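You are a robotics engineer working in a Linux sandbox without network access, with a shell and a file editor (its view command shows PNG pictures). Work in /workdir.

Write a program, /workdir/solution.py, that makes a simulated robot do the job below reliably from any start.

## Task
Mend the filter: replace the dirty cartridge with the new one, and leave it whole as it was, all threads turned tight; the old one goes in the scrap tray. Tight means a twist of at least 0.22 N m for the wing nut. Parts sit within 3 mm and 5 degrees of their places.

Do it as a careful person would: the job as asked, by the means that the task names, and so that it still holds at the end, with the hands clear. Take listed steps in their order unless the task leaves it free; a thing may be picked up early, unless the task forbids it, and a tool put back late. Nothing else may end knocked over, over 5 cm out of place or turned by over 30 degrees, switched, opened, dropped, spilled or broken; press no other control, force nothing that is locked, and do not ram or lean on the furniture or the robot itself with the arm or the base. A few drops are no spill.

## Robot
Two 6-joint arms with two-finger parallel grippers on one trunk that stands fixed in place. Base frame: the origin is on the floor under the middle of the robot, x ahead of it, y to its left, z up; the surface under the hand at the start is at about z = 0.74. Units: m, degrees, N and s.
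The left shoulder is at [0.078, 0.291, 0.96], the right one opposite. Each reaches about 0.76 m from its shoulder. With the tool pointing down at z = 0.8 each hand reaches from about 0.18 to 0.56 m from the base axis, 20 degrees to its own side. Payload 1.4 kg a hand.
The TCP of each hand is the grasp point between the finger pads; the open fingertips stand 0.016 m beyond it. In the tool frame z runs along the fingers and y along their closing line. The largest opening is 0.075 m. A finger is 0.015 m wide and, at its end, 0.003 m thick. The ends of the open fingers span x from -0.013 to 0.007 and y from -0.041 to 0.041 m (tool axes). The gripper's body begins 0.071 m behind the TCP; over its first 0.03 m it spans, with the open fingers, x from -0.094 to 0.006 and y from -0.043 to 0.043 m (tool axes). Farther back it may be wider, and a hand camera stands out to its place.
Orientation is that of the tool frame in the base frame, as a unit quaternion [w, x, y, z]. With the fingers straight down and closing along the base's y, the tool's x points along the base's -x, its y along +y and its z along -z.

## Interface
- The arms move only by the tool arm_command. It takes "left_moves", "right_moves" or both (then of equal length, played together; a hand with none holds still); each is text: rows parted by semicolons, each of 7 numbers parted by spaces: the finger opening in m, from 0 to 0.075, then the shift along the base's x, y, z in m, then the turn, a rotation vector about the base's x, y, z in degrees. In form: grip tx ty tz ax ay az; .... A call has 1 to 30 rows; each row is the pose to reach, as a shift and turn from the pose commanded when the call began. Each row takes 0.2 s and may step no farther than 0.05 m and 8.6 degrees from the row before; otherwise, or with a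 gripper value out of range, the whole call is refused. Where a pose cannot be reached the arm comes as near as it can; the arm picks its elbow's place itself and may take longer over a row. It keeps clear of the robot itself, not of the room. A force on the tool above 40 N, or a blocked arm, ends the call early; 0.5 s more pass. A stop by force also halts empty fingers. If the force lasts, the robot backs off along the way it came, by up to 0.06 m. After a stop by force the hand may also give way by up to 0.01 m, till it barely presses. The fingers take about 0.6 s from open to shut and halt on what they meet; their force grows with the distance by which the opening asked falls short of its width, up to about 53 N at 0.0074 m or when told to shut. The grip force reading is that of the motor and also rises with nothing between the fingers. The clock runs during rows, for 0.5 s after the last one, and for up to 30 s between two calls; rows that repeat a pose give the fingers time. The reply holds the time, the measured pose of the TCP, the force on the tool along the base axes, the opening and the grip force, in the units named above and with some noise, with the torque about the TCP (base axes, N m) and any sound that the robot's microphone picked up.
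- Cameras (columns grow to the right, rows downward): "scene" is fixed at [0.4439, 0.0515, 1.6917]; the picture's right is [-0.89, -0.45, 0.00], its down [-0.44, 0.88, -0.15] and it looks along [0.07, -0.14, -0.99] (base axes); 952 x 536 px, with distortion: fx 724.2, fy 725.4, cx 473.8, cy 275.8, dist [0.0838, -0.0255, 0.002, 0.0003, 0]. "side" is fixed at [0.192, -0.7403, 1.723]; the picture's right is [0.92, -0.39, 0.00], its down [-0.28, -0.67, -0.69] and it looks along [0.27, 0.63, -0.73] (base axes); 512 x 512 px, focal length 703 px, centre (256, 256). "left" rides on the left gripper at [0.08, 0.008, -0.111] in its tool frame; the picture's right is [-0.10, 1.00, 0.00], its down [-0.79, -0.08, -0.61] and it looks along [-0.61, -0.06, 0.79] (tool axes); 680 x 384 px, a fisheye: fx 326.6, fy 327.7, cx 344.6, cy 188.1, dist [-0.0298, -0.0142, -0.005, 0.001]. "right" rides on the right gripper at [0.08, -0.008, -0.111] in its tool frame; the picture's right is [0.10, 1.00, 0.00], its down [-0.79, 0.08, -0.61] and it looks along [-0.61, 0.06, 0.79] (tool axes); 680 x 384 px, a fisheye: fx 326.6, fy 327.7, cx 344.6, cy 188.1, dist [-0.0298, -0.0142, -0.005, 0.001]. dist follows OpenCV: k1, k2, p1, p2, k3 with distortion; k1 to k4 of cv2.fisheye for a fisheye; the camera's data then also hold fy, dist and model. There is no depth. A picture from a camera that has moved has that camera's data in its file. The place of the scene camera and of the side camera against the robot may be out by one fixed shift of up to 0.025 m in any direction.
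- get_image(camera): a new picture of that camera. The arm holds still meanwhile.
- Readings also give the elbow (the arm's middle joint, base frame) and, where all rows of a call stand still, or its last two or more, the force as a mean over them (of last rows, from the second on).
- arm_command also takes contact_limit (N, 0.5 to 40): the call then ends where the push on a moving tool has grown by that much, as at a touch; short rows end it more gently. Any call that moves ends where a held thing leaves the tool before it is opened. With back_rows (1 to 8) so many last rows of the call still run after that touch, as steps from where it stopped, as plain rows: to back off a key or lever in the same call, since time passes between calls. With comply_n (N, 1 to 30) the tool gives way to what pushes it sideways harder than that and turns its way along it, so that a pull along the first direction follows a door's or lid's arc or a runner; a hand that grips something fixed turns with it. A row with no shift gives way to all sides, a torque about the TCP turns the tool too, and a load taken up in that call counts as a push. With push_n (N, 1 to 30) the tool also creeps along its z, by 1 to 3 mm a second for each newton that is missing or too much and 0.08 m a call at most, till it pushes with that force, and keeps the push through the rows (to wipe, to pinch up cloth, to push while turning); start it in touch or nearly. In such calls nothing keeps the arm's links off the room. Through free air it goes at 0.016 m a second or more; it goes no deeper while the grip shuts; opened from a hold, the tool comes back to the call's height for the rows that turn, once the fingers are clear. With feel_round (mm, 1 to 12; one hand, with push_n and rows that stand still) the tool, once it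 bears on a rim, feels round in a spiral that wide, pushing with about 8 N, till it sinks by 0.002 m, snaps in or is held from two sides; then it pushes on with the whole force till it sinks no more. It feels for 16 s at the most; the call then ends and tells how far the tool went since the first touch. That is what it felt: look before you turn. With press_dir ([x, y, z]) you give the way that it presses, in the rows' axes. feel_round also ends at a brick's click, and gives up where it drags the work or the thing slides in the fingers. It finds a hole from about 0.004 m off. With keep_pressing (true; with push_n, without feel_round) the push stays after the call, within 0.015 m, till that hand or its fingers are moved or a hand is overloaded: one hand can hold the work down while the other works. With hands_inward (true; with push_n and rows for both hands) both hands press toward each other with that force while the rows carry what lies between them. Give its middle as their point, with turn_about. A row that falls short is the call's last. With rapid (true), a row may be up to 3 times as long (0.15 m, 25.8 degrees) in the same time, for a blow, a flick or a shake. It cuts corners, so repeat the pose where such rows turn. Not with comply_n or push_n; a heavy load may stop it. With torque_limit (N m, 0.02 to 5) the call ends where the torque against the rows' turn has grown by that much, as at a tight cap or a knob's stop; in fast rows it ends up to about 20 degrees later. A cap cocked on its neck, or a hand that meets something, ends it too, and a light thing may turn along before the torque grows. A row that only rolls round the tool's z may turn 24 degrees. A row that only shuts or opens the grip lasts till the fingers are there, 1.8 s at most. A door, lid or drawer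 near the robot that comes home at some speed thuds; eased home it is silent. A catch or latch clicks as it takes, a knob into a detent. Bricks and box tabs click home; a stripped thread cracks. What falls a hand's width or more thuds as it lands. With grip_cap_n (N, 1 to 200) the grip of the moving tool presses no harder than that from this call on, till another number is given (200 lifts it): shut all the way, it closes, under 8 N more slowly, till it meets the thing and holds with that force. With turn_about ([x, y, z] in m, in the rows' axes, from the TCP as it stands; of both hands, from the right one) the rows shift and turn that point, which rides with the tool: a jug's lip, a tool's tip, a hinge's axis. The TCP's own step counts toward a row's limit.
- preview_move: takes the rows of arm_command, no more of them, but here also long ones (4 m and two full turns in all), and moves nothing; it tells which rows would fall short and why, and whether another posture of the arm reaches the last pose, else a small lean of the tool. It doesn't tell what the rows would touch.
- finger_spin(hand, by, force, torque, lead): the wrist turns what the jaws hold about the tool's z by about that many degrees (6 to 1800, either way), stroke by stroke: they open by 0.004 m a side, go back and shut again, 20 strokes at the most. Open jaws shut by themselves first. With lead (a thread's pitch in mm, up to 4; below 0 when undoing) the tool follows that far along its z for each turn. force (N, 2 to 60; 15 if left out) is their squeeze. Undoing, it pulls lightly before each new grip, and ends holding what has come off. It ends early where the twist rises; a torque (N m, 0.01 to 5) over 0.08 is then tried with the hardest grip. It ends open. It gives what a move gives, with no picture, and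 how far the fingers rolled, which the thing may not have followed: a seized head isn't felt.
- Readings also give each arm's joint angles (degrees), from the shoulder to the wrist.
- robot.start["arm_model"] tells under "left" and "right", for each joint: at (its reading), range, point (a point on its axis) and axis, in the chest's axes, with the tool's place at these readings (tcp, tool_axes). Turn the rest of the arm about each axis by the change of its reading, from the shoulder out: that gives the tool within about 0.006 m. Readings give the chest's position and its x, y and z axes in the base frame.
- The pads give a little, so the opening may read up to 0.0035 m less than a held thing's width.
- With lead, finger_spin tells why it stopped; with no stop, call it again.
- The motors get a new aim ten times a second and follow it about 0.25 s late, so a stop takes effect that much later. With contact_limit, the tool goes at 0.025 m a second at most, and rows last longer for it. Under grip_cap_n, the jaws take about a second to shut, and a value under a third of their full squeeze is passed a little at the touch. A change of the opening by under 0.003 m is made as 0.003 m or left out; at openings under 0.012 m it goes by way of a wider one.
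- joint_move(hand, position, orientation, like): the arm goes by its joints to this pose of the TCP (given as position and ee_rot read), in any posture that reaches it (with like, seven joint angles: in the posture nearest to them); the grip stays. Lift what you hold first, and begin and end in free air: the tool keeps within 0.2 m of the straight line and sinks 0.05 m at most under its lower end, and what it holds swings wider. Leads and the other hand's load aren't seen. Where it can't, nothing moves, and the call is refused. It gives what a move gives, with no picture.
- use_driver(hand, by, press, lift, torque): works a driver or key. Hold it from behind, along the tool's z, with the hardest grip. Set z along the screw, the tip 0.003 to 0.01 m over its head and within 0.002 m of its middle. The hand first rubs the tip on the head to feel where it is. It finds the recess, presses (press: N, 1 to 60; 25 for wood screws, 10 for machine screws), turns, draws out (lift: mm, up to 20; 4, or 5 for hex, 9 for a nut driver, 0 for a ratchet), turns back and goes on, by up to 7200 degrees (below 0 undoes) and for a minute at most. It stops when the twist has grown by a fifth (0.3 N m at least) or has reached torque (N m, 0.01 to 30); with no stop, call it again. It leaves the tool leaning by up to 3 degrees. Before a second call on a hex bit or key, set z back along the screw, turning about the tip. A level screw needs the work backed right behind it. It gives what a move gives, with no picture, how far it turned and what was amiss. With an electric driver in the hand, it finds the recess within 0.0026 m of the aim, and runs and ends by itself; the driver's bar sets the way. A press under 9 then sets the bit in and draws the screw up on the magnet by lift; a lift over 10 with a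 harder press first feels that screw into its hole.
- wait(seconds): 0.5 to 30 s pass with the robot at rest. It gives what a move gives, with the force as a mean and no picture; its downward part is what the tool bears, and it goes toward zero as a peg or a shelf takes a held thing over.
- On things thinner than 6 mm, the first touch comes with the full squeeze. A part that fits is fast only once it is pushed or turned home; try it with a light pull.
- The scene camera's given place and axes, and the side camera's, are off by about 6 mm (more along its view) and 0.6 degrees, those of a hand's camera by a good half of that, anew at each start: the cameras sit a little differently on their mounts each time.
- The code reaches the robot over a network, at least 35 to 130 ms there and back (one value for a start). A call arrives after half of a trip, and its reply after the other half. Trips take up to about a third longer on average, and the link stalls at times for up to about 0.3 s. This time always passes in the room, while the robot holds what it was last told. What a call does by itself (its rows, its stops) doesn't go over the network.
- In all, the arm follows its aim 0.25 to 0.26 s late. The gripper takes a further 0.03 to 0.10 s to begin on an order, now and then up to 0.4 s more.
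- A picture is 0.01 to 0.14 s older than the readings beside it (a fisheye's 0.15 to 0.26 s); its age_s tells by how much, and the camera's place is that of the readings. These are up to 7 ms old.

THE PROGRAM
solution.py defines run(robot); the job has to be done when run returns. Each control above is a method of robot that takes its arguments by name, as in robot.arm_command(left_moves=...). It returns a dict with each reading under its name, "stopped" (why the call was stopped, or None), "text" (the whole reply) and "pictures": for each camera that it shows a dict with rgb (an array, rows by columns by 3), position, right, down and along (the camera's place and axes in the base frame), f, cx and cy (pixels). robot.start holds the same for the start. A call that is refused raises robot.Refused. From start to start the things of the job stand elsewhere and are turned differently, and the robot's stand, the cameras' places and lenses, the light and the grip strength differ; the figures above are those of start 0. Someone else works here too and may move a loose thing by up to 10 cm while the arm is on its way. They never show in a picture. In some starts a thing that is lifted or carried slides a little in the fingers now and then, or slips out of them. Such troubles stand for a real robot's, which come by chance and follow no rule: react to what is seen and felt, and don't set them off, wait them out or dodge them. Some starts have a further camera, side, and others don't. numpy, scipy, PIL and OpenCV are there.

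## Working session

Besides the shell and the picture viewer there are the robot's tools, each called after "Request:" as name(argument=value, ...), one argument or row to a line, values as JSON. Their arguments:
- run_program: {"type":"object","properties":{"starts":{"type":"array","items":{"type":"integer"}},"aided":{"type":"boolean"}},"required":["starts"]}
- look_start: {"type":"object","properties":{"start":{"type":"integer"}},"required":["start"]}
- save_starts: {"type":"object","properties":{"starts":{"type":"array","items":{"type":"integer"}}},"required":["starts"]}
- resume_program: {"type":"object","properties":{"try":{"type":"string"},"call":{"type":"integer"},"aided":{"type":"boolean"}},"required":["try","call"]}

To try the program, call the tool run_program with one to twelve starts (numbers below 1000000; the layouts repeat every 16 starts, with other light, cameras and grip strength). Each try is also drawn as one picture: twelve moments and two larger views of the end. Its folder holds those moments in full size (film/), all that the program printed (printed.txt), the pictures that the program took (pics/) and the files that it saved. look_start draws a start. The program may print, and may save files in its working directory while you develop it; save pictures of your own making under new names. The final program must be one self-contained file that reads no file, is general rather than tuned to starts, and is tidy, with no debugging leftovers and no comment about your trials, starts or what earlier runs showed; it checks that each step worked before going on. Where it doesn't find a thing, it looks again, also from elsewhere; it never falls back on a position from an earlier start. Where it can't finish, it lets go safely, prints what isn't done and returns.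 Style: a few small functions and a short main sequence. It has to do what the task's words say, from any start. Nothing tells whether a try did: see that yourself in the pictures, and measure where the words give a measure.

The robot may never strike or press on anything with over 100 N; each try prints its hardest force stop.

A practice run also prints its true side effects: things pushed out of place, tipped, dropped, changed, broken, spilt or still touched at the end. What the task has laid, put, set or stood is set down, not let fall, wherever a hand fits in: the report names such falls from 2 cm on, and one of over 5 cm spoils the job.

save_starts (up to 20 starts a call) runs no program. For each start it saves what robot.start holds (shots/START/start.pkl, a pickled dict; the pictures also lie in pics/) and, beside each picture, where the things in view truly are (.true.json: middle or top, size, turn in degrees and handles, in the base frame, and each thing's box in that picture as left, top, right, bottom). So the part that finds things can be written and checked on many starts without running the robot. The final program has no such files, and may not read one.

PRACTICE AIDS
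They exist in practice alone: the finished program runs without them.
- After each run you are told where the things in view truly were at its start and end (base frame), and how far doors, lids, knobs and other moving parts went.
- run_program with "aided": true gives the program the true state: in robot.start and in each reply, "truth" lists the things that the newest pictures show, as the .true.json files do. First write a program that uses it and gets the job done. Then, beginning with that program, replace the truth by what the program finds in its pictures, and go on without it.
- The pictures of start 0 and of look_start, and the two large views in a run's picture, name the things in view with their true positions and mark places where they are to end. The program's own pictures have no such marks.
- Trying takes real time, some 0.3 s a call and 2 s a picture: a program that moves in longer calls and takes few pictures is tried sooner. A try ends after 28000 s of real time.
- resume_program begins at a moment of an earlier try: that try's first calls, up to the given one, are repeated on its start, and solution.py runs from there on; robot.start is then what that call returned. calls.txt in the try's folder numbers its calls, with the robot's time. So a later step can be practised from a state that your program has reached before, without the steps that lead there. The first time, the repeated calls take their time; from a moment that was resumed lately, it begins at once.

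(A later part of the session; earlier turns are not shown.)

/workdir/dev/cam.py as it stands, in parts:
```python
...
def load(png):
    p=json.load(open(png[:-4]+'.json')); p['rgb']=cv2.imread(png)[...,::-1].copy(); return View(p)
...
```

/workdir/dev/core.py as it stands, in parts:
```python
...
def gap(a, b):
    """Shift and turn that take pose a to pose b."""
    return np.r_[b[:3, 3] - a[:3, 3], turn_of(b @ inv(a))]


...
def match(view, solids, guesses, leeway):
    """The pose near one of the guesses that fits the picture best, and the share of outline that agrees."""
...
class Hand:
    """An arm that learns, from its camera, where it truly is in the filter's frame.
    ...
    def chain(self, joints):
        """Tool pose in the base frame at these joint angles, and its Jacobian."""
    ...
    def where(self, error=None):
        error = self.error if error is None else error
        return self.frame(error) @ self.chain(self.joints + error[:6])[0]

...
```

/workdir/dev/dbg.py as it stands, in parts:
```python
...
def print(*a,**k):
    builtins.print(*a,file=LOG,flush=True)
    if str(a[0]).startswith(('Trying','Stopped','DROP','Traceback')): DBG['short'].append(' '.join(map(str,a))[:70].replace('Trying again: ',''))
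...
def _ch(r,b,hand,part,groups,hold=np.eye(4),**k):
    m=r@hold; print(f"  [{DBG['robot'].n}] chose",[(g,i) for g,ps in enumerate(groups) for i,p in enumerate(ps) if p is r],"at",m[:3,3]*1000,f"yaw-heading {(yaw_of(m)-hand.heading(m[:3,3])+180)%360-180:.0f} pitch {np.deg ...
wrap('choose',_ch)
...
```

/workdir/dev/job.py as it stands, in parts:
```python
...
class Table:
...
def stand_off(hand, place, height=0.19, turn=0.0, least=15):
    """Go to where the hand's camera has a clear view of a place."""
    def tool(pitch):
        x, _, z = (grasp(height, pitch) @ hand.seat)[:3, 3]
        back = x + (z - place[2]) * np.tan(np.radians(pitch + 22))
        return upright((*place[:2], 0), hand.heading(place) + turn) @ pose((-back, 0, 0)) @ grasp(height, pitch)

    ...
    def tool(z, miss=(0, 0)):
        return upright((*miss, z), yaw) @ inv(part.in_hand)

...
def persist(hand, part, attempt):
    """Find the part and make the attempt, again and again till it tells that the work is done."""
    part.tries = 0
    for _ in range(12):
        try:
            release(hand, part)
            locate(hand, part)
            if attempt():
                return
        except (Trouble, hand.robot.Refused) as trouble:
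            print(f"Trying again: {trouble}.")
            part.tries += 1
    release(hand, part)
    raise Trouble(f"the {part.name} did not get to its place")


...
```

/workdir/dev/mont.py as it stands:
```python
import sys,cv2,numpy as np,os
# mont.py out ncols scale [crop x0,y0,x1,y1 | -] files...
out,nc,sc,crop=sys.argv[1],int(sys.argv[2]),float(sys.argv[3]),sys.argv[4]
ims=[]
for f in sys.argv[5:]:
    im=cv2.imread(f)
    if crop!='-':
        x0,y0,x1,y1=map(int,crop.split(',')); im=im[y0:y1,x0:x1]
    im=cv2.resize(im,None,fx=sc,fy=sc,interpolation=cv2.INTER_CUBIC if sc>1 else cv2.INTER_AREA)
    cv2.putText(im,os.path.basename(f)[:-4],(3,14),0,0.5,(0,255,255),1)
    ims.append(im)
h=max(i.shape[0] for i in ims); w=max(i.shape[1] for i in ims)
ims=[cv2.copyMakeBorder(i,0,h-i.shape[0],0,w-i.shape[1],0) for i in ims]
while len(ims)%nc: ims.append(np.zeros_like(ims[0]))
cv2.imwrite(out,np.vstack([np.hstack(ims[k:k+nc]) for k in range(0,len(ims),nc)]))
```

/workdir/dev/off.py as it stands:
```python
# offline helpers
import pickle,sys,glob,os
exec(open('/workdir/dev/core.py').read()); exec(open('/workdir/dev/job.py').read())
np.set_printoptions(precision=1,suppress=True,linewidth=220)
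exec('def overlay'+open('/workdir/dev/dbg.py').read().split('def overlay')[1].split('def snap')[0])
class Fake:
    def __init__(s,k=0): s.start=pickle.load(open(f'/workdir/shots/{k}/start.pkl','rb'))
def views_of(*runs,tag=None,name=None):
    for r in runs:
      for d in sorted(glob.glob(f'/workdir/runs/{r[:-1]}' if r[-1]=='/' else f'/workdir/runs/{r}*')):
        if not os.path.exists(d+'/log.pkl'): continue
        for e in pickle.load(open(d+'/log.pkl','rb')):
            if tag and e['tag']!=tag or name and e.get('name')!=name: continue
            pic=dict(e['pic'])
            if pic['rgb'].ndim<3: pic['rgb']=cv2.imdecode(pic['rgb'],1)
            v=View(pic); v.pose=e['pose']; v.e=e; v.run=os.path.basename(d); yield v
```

Request:
run_program(
  starts=[0],
  aided=true,
)

```text
start 0: the program ran to its end; ended at 27 s after 35 calls; force stops 0; side effects: none; picture: runs/017_start0/film.png
truly, at the start (base frame, m): new cartridge middle [0.562, 0.168, 0.762], turned -121.0 degrees; finned filter cover middle [0.5, 0.05, 0.81], turned -90.0 degrees; wing nut middle [0.5, 0.05, 0.861], turned -90.0 degrees; scrap top [0.55, -0.18, 0.744], turned -90.0 degrees; front sprocket middle [0.28, 0.17, 0.748], turned -78.0 degrees; smallest silver gear middle [0.34, 0.29, 0.749], turned -94.0 degrees; scrap tray middle [0.55, -0.18, 0.756], turned -90.0 degrees
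truly, at the end (base frame, m): new cartridge middle [0.562, 0.168, 0.762], turned -121.0 degrees; finned filter cover middle [0.5, 0.05, 0.81], turned -90.0 degrees; wing nut middle [0.5, 0.05, 0.861], turned -90.0 degrees; scrap top [0.55, -0.18, 0.744], turned -90.0 degrees; smallest silver gear middle [0.34, 0.29, 0.749], turned -94.0 degrees; front sprocket middle [0.28, 0.17, 0.748], turned -78.0 degrees; scrap tray middle [0.55, -0.18, 0.756], turned -90.0 degrees
ure reaches the last pose")
    (0.0, "left hand would fall short: row 1 (row 1: the arm would meet the robot's body; short by 0.069 m and 0.0 degrees; no clear posture reaches the last pos")
0.12 25 [-0.41, -0.26, -0.88]
    (0.07, 'every row is in reach')
    (0.05, 'every row is in reach')
    (0.04, 'every row is in reach')
    (0.03, 'every row is in reach')
    (0.02, "left hand would fall short: row 1 (row 1: the arm would meet the robot's body; short by 0.021 m and 0.0 degrees; no clear posture reaches the last pos")
    (0.0, "left hand would fall short: row 1 (row 1: the arm would meet the robot's body; short by 0.059 m and 0.0 degrees; no clear posture reaches the last pos")
-0.05 0 [0.0, -0.26, -0.97]
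    (0.07, 'every row is in reach')
    (0.05, 'every row is in reach')
    (0.04, "left hand would fall short: row 1 (row 1: the arm would meet the robot's body; short by 0.025 m and 0.0 degrees; no clear posture reaches the last pos")
    (0.03, "left hand would fall short: row 1 (row 1: the arm would meet the robot's body; short by 0.041 m and 0.0 degrees; no clear posture reaches the last pos")
    (0.02, "left hand would fall short: row 1 (row 1: the arm would meet the robot's body; short by 0.048 m and 0.0 degrees; no clear posture reaches the last pos")
    (0.0, "left hand would fall short: row 1 (row 1: the arm would meet the robot's body; short by 0.068 m and 0.0 degrees; no clear posture reaches the last pos")
-0.05 25 [-0.41, -0.26, -0.88]
    (0.07, 'every row is in reach')
    (0.05, 'every row is in reach')
    (0.04, 'every row is in reach')
    (0.03, 'every row is in reach')
    (0.02, "left hand would fall short: row 1 (row 1: the arm would meet the robot's body; short by 0.02 m and 0.0 degrees; no clear posture reaches the last pose")
    (0.0, "left hand would fall short: row 1 (row 1: the arm would meet the robot's body; short by 0.057 m and 1.0 degrees; no clear posture reaches the last pos")
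['stopped', 'text', 'left hand would fall short', 'truth', 'pictures']
[0.5441, 0.3001, 0.9858] [0.5968, 0.2998, 1.0039] None ['left hand out of reach, approached as far as the arm can: row 1 (row 1: joint 4 at its end (1 is at the shoulder); short by 0.025 m and 0.0 degrees)', "left joints allow a turn about the tool's z of: [120.0, -120.0]"]
[0.3634, 0.3011, 0.9882] None ["left joints allow a turn about the tool's z of: [120.0, -120.0]"]
[0.1627, 0.2996, 0.9935] None ["left joints allow a turn about the tool's z of: [110.0, -110.0]"]
```

```bash
cd /workdir/runs; python3 - <<'E'
import pickle,numpy as np
L=pickle.load(open('016_start20/log.pkl','rb'))
prev={}
for e in L:
    for k,t in e['truth'].items():
        if k in('new cartridge','filter spring','finned filter cover','wing nut','dirty cartridge'): continue
        c=np.array(t.get('centre',t.get('top')))
        if k not in prev or np.abs(c-prev[k]).max()>0.002: print(e['n'],e['tag'],e.get('name'),k,c,t.get('size'))
        prev[k]=c
E
python3 /workdir/dev/mont.py /tmp/m.png 4 0.6 - 016_start20/film/0[4-9]* 016_start20/film/1*; sed -n '/STEP 10/,$p' 016_start20/log.txt | sed -e 's/share \(\[[^],]*\)[^]]*\]/\1]/; s/marks [0-9.]* //; s/Trying again: //; s/yaw-heading/y-h/; s/ \+/ /g' | cut -c1-130 | grep -v None | head -40 | tail -22
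```

```text
6 tray None scrap [ 0.55  -0.18   0.744] [0.144, 0.114]
6 tray None scrap tray [ 0.55  -0.18   0.756] [0.15, 0.12, 0.032]
6 tray None front sprocket [0.28  0.17  0.748] [0.063, 0.062, 0.016]
6 tray None smallest silver gear [0.34  0.29  0.749] [0.04, 0.039, 0.018]
23 spot wing nut leaflet [ 0.757 -0.008  0.873] [0.42, 0.193, 0.265]
748 spot dirty cartridge sealed quart wet clutch oil bottle [ 0.9   -0.45   0.849] [0.096, 0.056, 0.218]
795 spot dirty cartridge scrap [ 0.54  -0.175  0.744] [0.144, 0.114]
795 spot dirty cartridge scrap tray [ 0.54  -0.175  0.756] [0.15, 0.12, 0.032]
913 spot new cartridge degreaser can [0.89  0.57  0.842] [0.065, 0.065, 0.204]
 [1127] chose [(0, 1)] at [-4.8 3.1 97.1] y-h 0 pitch 30 roll 0 room 63
 [1131] spot spring [-1.2 1.3 74.6] yaw -29 tilt 1.6 [0.37] true [0.0, -0.0, 83.0, -11.0, 0] err [-1. 1.2 0.6] 
 [1159] hold spring [ 3. -1.6 142.1] yaw -31 tilt 3.2 [0.43] true [0.0, -0.0, 154.0, -12.0, 0] err [ 2.7 -1.2 -2.9] moved [-2. -0.
 [1161] hold spring [ 0.9 1.4 149.8] yaw -30 tilt 11.8 [0.3] true [0.0, 2.0, 160.0, -11.0, 3] err [ 2.5 -1.5 -1.4] moved [ 1. 0.1 
 [1186] hold spring [ 1.2 -0.6 116.8] yaw -31 tilt 8.4 [0.45] true [-1.0, -0.0, 124.0, -12.0, 10] err [ 3.3 -1.3 1.7] moved [-0.2 
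 [1191] hold spring [ -7.5 2.3 129. ] yaw -31 tilt 13.7 [0.5] true [-6.0, 1.0, 137.0, -13.0, 11] err [0.4 0.2 0.8] moved [ 4.1 0. 
 [1196] hold spring [ -2.5 1.9 120.3] yaw -31 tilt 4.6 [0.49] true [-2.0, 1.0, 129.0, -11.0, 23] err [0.1 0.4 0.3] moved [ 1.3 0.1
 [1201] hold spring [ 1.6 -1.1 140.4] yaw -31 tilt 2.3 [0.49] true [0.0, -2.0, 148.0, -11.0, 28] err [1.3 1.1 1.4] moved [-0.5 0.1
 [1207] hold spring [ 1.8 -0.4 130.9] yaw -31 tilt 1.5 [0.5] true [1.0, -2.0, 139.0, -11.0, 26] err [1. 1.5 0.9] moved [ 0.4 0. -0
 [1211] hold spring [ 1. 0.2 140.9] yaw -31 tilt 1.6 [0.5] true [-1.0, -0.0, 148.0, -10.0, 28] err [1.8 0.4 1.9] moved [-0.7 0. 0.
 [1218] hold spring [ -0.2 1.8 128.7] yaw -31 tilt 1.0 [0.49] true [-3.0, 1.0, 137.0, -11.0, 26] err [2.6 0.8 0.7] moved [-0.6 0. 
 [1221] hold spring [ -0.2 0.8 138.9] yaw -31 tilt 2.5 [0.51] true [-1.0, 1.0, 147.0, -10.0, 25] err [ 1.1 -0.5 0.9] moved [ 0.8 0
 [1229] hold spring [ 0.1 -0.4 129.9] yaw -31 tilt 2.2 [0.51] true [-2.0, -0.0, 138.0, -10.0, 28] err [ 1.8 -0.3 0.8] moved [-0.7 
 [1232] hold spring [ 0.2 -0.6 140. ] yaw -31 tilt 0.4 [0.54] true [-2.0, -0.0, 148.0, -10.0, 26] err [ 2.2 -0.7 1. ] moved [-0.3 
 [1239] hold spring [ 0.2 -1.9 129.9] yaw -31 tilt 1.5 [0.55] true [-2.0, -2.0, 138.0, -10.0, 27] err [2.5 0.1 0.9] moved [ 0.7 -0
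 [1243] hold spring [ 0.1 -0.6 140.7] yaw -31 tilt 1.8 [0.5] true [-3.0, -1.0, 148.0, -9.0, 29] err [2.9 0.6 1.7] moved [-0.5 -0.2
the spring does not go onto the stud.
 [1245] chose [(1, 29)] at [-123.9 31.1 25.6] y-h 90 pitch -25 roll 0 room 33
 [1250] hold spring [-130.6 14.4 48.5] yaw 51 tilt 91.3 [0.56] true [-126.0, 21.0, 51.0, 87.0, 62] err [ 1. 0.4 -2.8] moved [ 0.8 
 [1270] let go spring at [-131.9 16.2 12.4] tilt 89.8
 [1274] spot spring [-139.8 34.1 11.4] yaw 45 tilt 90.6 [0.53] true [-127.0, 35.0, 12.0, -29.0, 90] err [-6.5 5.5 -0.7] 
 [1274] chose [(0, 0)] at [-134. 39.9 19.1] y-h 82 pitch 12 roll 0 room 3
```

View /tmp/m.png

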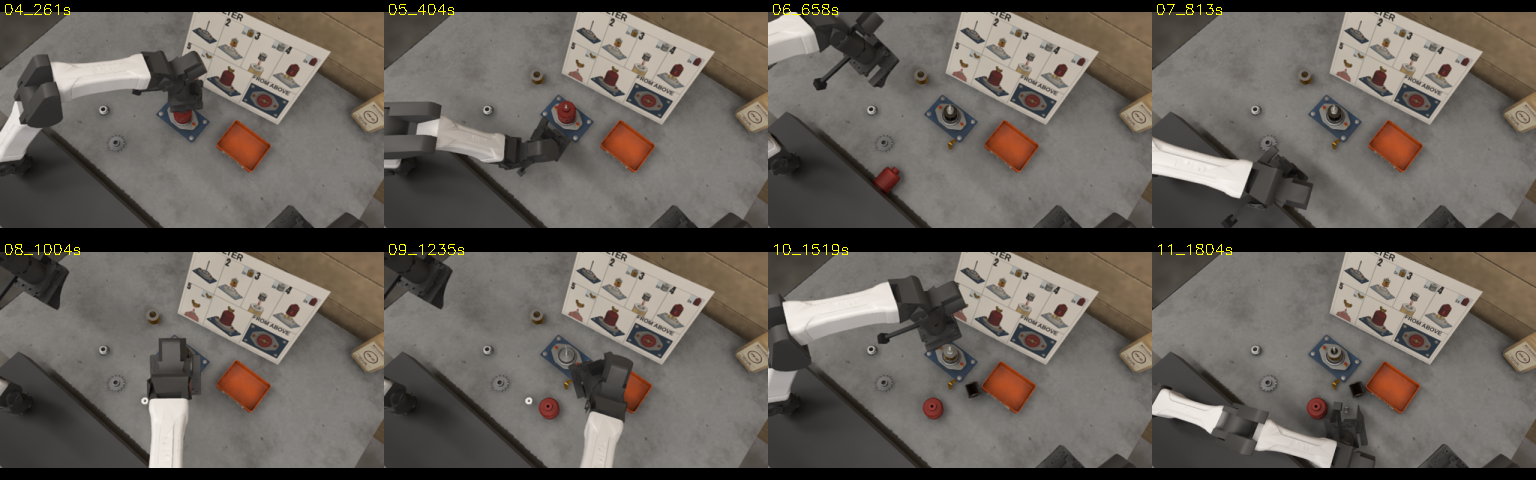

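```bash
cd /workdir/runs; tail -14 016_start20/log.txt | sed -e 's/share \(\[[^],]*\)[^]]*\]/\1]/; s/marks [0-9.]* //; s/Trying again: //; s/yaw-heading/y-h/; s/ \+/ /g' | cut -c1-110; tail -2 016_start20/calls.txt; python3 - <<'E'
import cv2
a=cv2.imread('016_start20/film.png'); print(a.shape); cv2.imwrite('/tmp/m.png',cv2.resize(a[a.shape[0]*3//5:],None,fx=0.8,fy=0.8))
import glob,re,numpy as np,collections
R=collections.defaultdict(list)
for f in glob.glob('01[456]_*/log.txt'):
    for l in open(f):
        m=re.match(r'\s+\[(\d+)\] hold (.*?) \[.*tilt ([\d.]+) share \[([^\]]*)\].*true \[([^\]]*)\] err \[([^\]]*)\]',l)
        if m:
            t=[float(x) for x in m[5].split(',')]; e=np.array(m[6].split(),float)
            R[m[2]].append((max(map(float,m[4].split(','))),abs(float(m[3])-t[4]),np.hypot(*e[:2]),abs(e[2]),t[4],f[:11],m[1]))
for k,v in R.items():
    v=[x for x in v if x[4]<45]
    a=np.array([x[:5] for x in v]); print(k,len(v),'share',np.percentile(a[:,0],[0,5,50]).round(2),'tilt err',np.percentile(a[:,1],[50,90,97,100]).round(1),'xy',np.percentile(a[:,2],[50,90,100]).round(1),'z',np.percentile(a[:,3],[50,90,100]).round(1))
    print('   ',[(x[5][4:]+':'+x[6],x[0],round(x[1]),x[4]) for x in v if x[1]>4 and not ('20' in x[5] and int(x[6])>1190)][:14])
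E
```

```text
 [1331] chose [(1, 4)] at [-107.8 23.6 16.3] y-h 47 pitch 44 roll 0 room 21
 [1335] spot spring [-113.5 22.1 11.2] yaw 13 tilt 88.8 [0.43] true [-102.0, 24.0, 12.0, -80.0, 90] err [-2.7 
 [1356] hold spring [-118.8 24.6 18. ] yaw 12 tilt 90.2 [0.48] true [-106.0, 26.0, 19.0, -87.0, 92] err [-4. 0
 [1356] chose [(1, 79)] at [-131.9 -152.7 17.3] y-h 91 pitch 43 roll 0 room 21
 [1360] hold spring [-135.9 -154.1 44.9] yaw 36 tilt 92.0 [0.46] true [-121.0, -148.0, 45.0, -61.0, 92] err [-
 [1370] let go spring at [-134.1 -157.9 25.5] tilt 90.0
 [1374] spot spring [-114.4 -146.2 11.5] yaw -140 tilt 90.1 [0.49] true [-121.0, -153.0, 12.0, -52.0, 90] err 
 [1374] chose [(0, 3)] at [-127.8 -154.9 19.1] y-h -86 pitch -39 roll 14 room 24
 [1378] spot spring None [0.22] true [-121.0, -153.0, 12.0, -52.0, 90] 
the spring is no longer where it was.
the spring is not to be seen.
the spring is not to be seen.
Stopped: the spring did not get to its place. Not done: fit the spring; fit the cover; fit the wing nut; tight
END 1381 t 921
1380 1803.5 s arm_command
1381 1804.5 s arm_command
(1000, 1280, 3)
wing nut 51 share [0.31 0.5  0.57] tilt err [0.8 1.7 2.  2. ] xy [1.5 2.2 2.9] z [1.2 2.1 3.5]
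    []
cover 31 share [0.41 0.42 0.52] tilt err [0.5 1.1 1.2 1.4] xy [1.3 2.  3. ] z [1.  1.6 3.2]
    []
spring 82 share [0.26 0.32 0.5 ] tilt err [ 0.7 22.1 25.8 27.2] xy [1.6 3.  3.5] z [0.6 1.4 3.5]
    [('start25:917', 0.3, 4, 1.0), ('start25:1033', 0.32, 5, 1.0), ('start20:1161', 0.3, 9, 3.0), ('start24:935', 0.48, 8, 1.0)]
dirty cartridge 20 share [0.35 0.38 0.56] tilt err [0.4 0.9 2.6 4.4] xy [1.4 2.7 6.7] z [1.4 2.5 3.9]
    [('start19:578', 0.35, 4, 1.0)]
new cartridge 69 share [0.21 0.33 0.42] tilt err [0.8 1.5 3.5 5.3] xy [1.  2.  3.6] z [0.5 1.4 3. ]
    [('start23:755', 0.5, 5, 1.0), ('start24:740', 0.61, 5, 0.0)]
```

View /tmp/m.png

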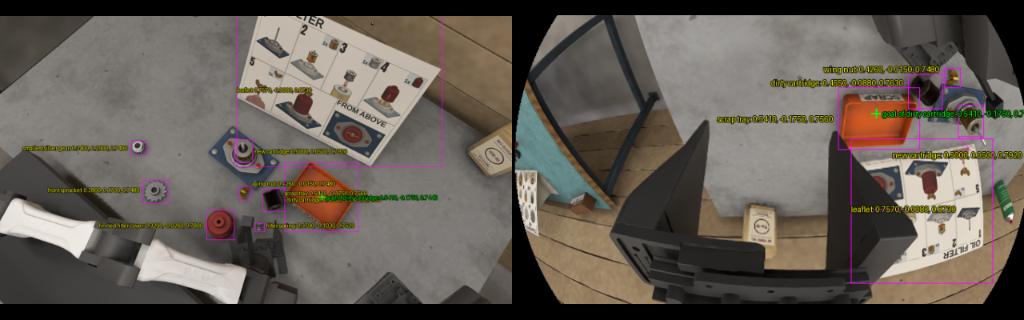

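```bash
cd /workdir/runs; ls 016_start20/ckc13*; cat > /tmp/s.py <<'E'
exec(open('/workdir/dev/off.py').read())
class R: start=pickle.load(open('/workdir/runs/016_start20/start.pkl','rb'))
print([(t['name'],t.get('centre'),t.get('yaw')) for t in R.start['truth'] if 'leaf' in t['name']])
h=Hand(R,'left'); ck=pickle.load(open(sorted(glob.glob('/workdir/runs/016_start20/ckc13*'))[-1],'rb')); h.__dict__.update(ck[2][0])
print(np.degrees(h.range).T, np.degrees(h.joints),np.degrees(h.aim),np.degrees(h.zero)); print(h.where().round(2)*100)
def send(path,**o):
    print('send',len(path),np.degrees(path[-1])); h.joints=h.aim=path[-1]; return ''
h.send=send
try: stand_off(h,(-0.12,-0.15,0.01))
except Trouble as t: print(t)
E
python3 /tmp/s.py; for s in 16 17 19 21; do python3 -c "
import pickle
print([(t['name'],t.get('centre'),t.get('yaw')) for t in pickle.load(open('016_start$s/start.pkl','rb'))['truth'] if 'leaf' in t['name']],[ (e['n'],e['truth']['leaflet']['centre'],e['truth']['leaflet']['yaw']) for e in pickle.load(open('016_start$s/log.pkl','rb')) if 'leaflet' in e['truth']][::60])"; done
```

```text
016_start20/ckc1327.pkl
016_start20/ckc1370.pkl
016_start20/ckc1378.pkl
[]
[[-148.  -88.    2.  -88.    2. -118.]
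 [ 173.  118.  175.   88.  178.  118.]] [ 68.2  95.8  -4.   94.  123.7 -79.7] [ 69.6  73.4  45.   61.1 131.  -65.5] [25.2  6.6 87.  86.2 89.7 25.2]
[[ 71.  52.  48. -13.]
 [ 40. -85.  33. -15.]
 [ 58.  -4. -81.   5.]
 [  0.   0.   0. 100.]]
the left hand does not reach [-0.1 -0.2  0.1]
[] [(20, [0.798, 0.068, 0.873], -76.0), (725, [0.798, 0.068, 0.873], -76.0)]
[] [(23, [0.779, -0.054, 0.873], -103.0), (492, [0.779, -0.054, 0.873], -103.0), (863, [0.779, -0.054, 0.873], -103.0)]
[] [(24, [0.755, 0.025, 0.873], -97.0), (775, [0.755, 0.025, 0.873], -97.0)]
[] [(22, [0.779, 0.115, 0.873], -80.0), (764, [0.779, 0.115, 0.873], -80.0)]
```

```bash
cd /workdir/runs; cat >> /tmp/s.py <<'E'
h.__dict__.update(ck[2][0])
print('reported',h.reply['left_joint angles'],h.reply['left_position'],[l for l in h.reply['text'].split('\n') if 'reach' in l or 'allow' in l])
print(gap(h.chain(h.aim)[0],h.chain(h.joints)[0])*[1000,1000,1000,57,57,57])
for q in (h.aim,h.joints,h.zero): print(np.linalg.svd(h.chain(q)[1]*np.array([1,1,1,.2,.2,.2])[:,None])[1]*100)
print(h.points*1000,h.axes,h.tool[:3,3]*1000)
E
python3 /tmp/s.py | tail -19
```

```text
 [ 58.  -4. -81.   5.]
 [  0.   0.   0. 100.]]
the left hand does not reach [-0.1 -0.2  0.1]
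reported [69.2, 73.5, 0.0, 44.5, 61.0, 130.9, -65.5] [0.368, -0.1202, 0.7984] ["left joints allow a turn about the tool's z of: [50.0, -40.0]"]
[ 0.6  1.2  0.9 11.  12.6 -9.6]
[68.4 56.6 29.1 18.6 16.6  3.1]
[65.7 56.9 28.1 19.9 16.3  2.1]
[47.9 37.6 29.2 24.4 13.1  9.1]
[[  59.9  300.   919.2]
 [  78.   291.5  960.1]
 [ 105.3  278.6 1222.4]
 [ 330.   172.9 1267. ]
 [ 366.   155.9 1193.2]
 [ 330.3  172.5 1157.7]] [[ 0.   0.  -1. ]
 [ 0.4  0.9  0. ]
 [ 0.4  0.9  0. ]
 [ 0.4  0.9  0. ]
 [ 0.9 -0.4  0. ]
 [-0.   0.   1. ]] [ 286.4  171.5 1026.7]
```

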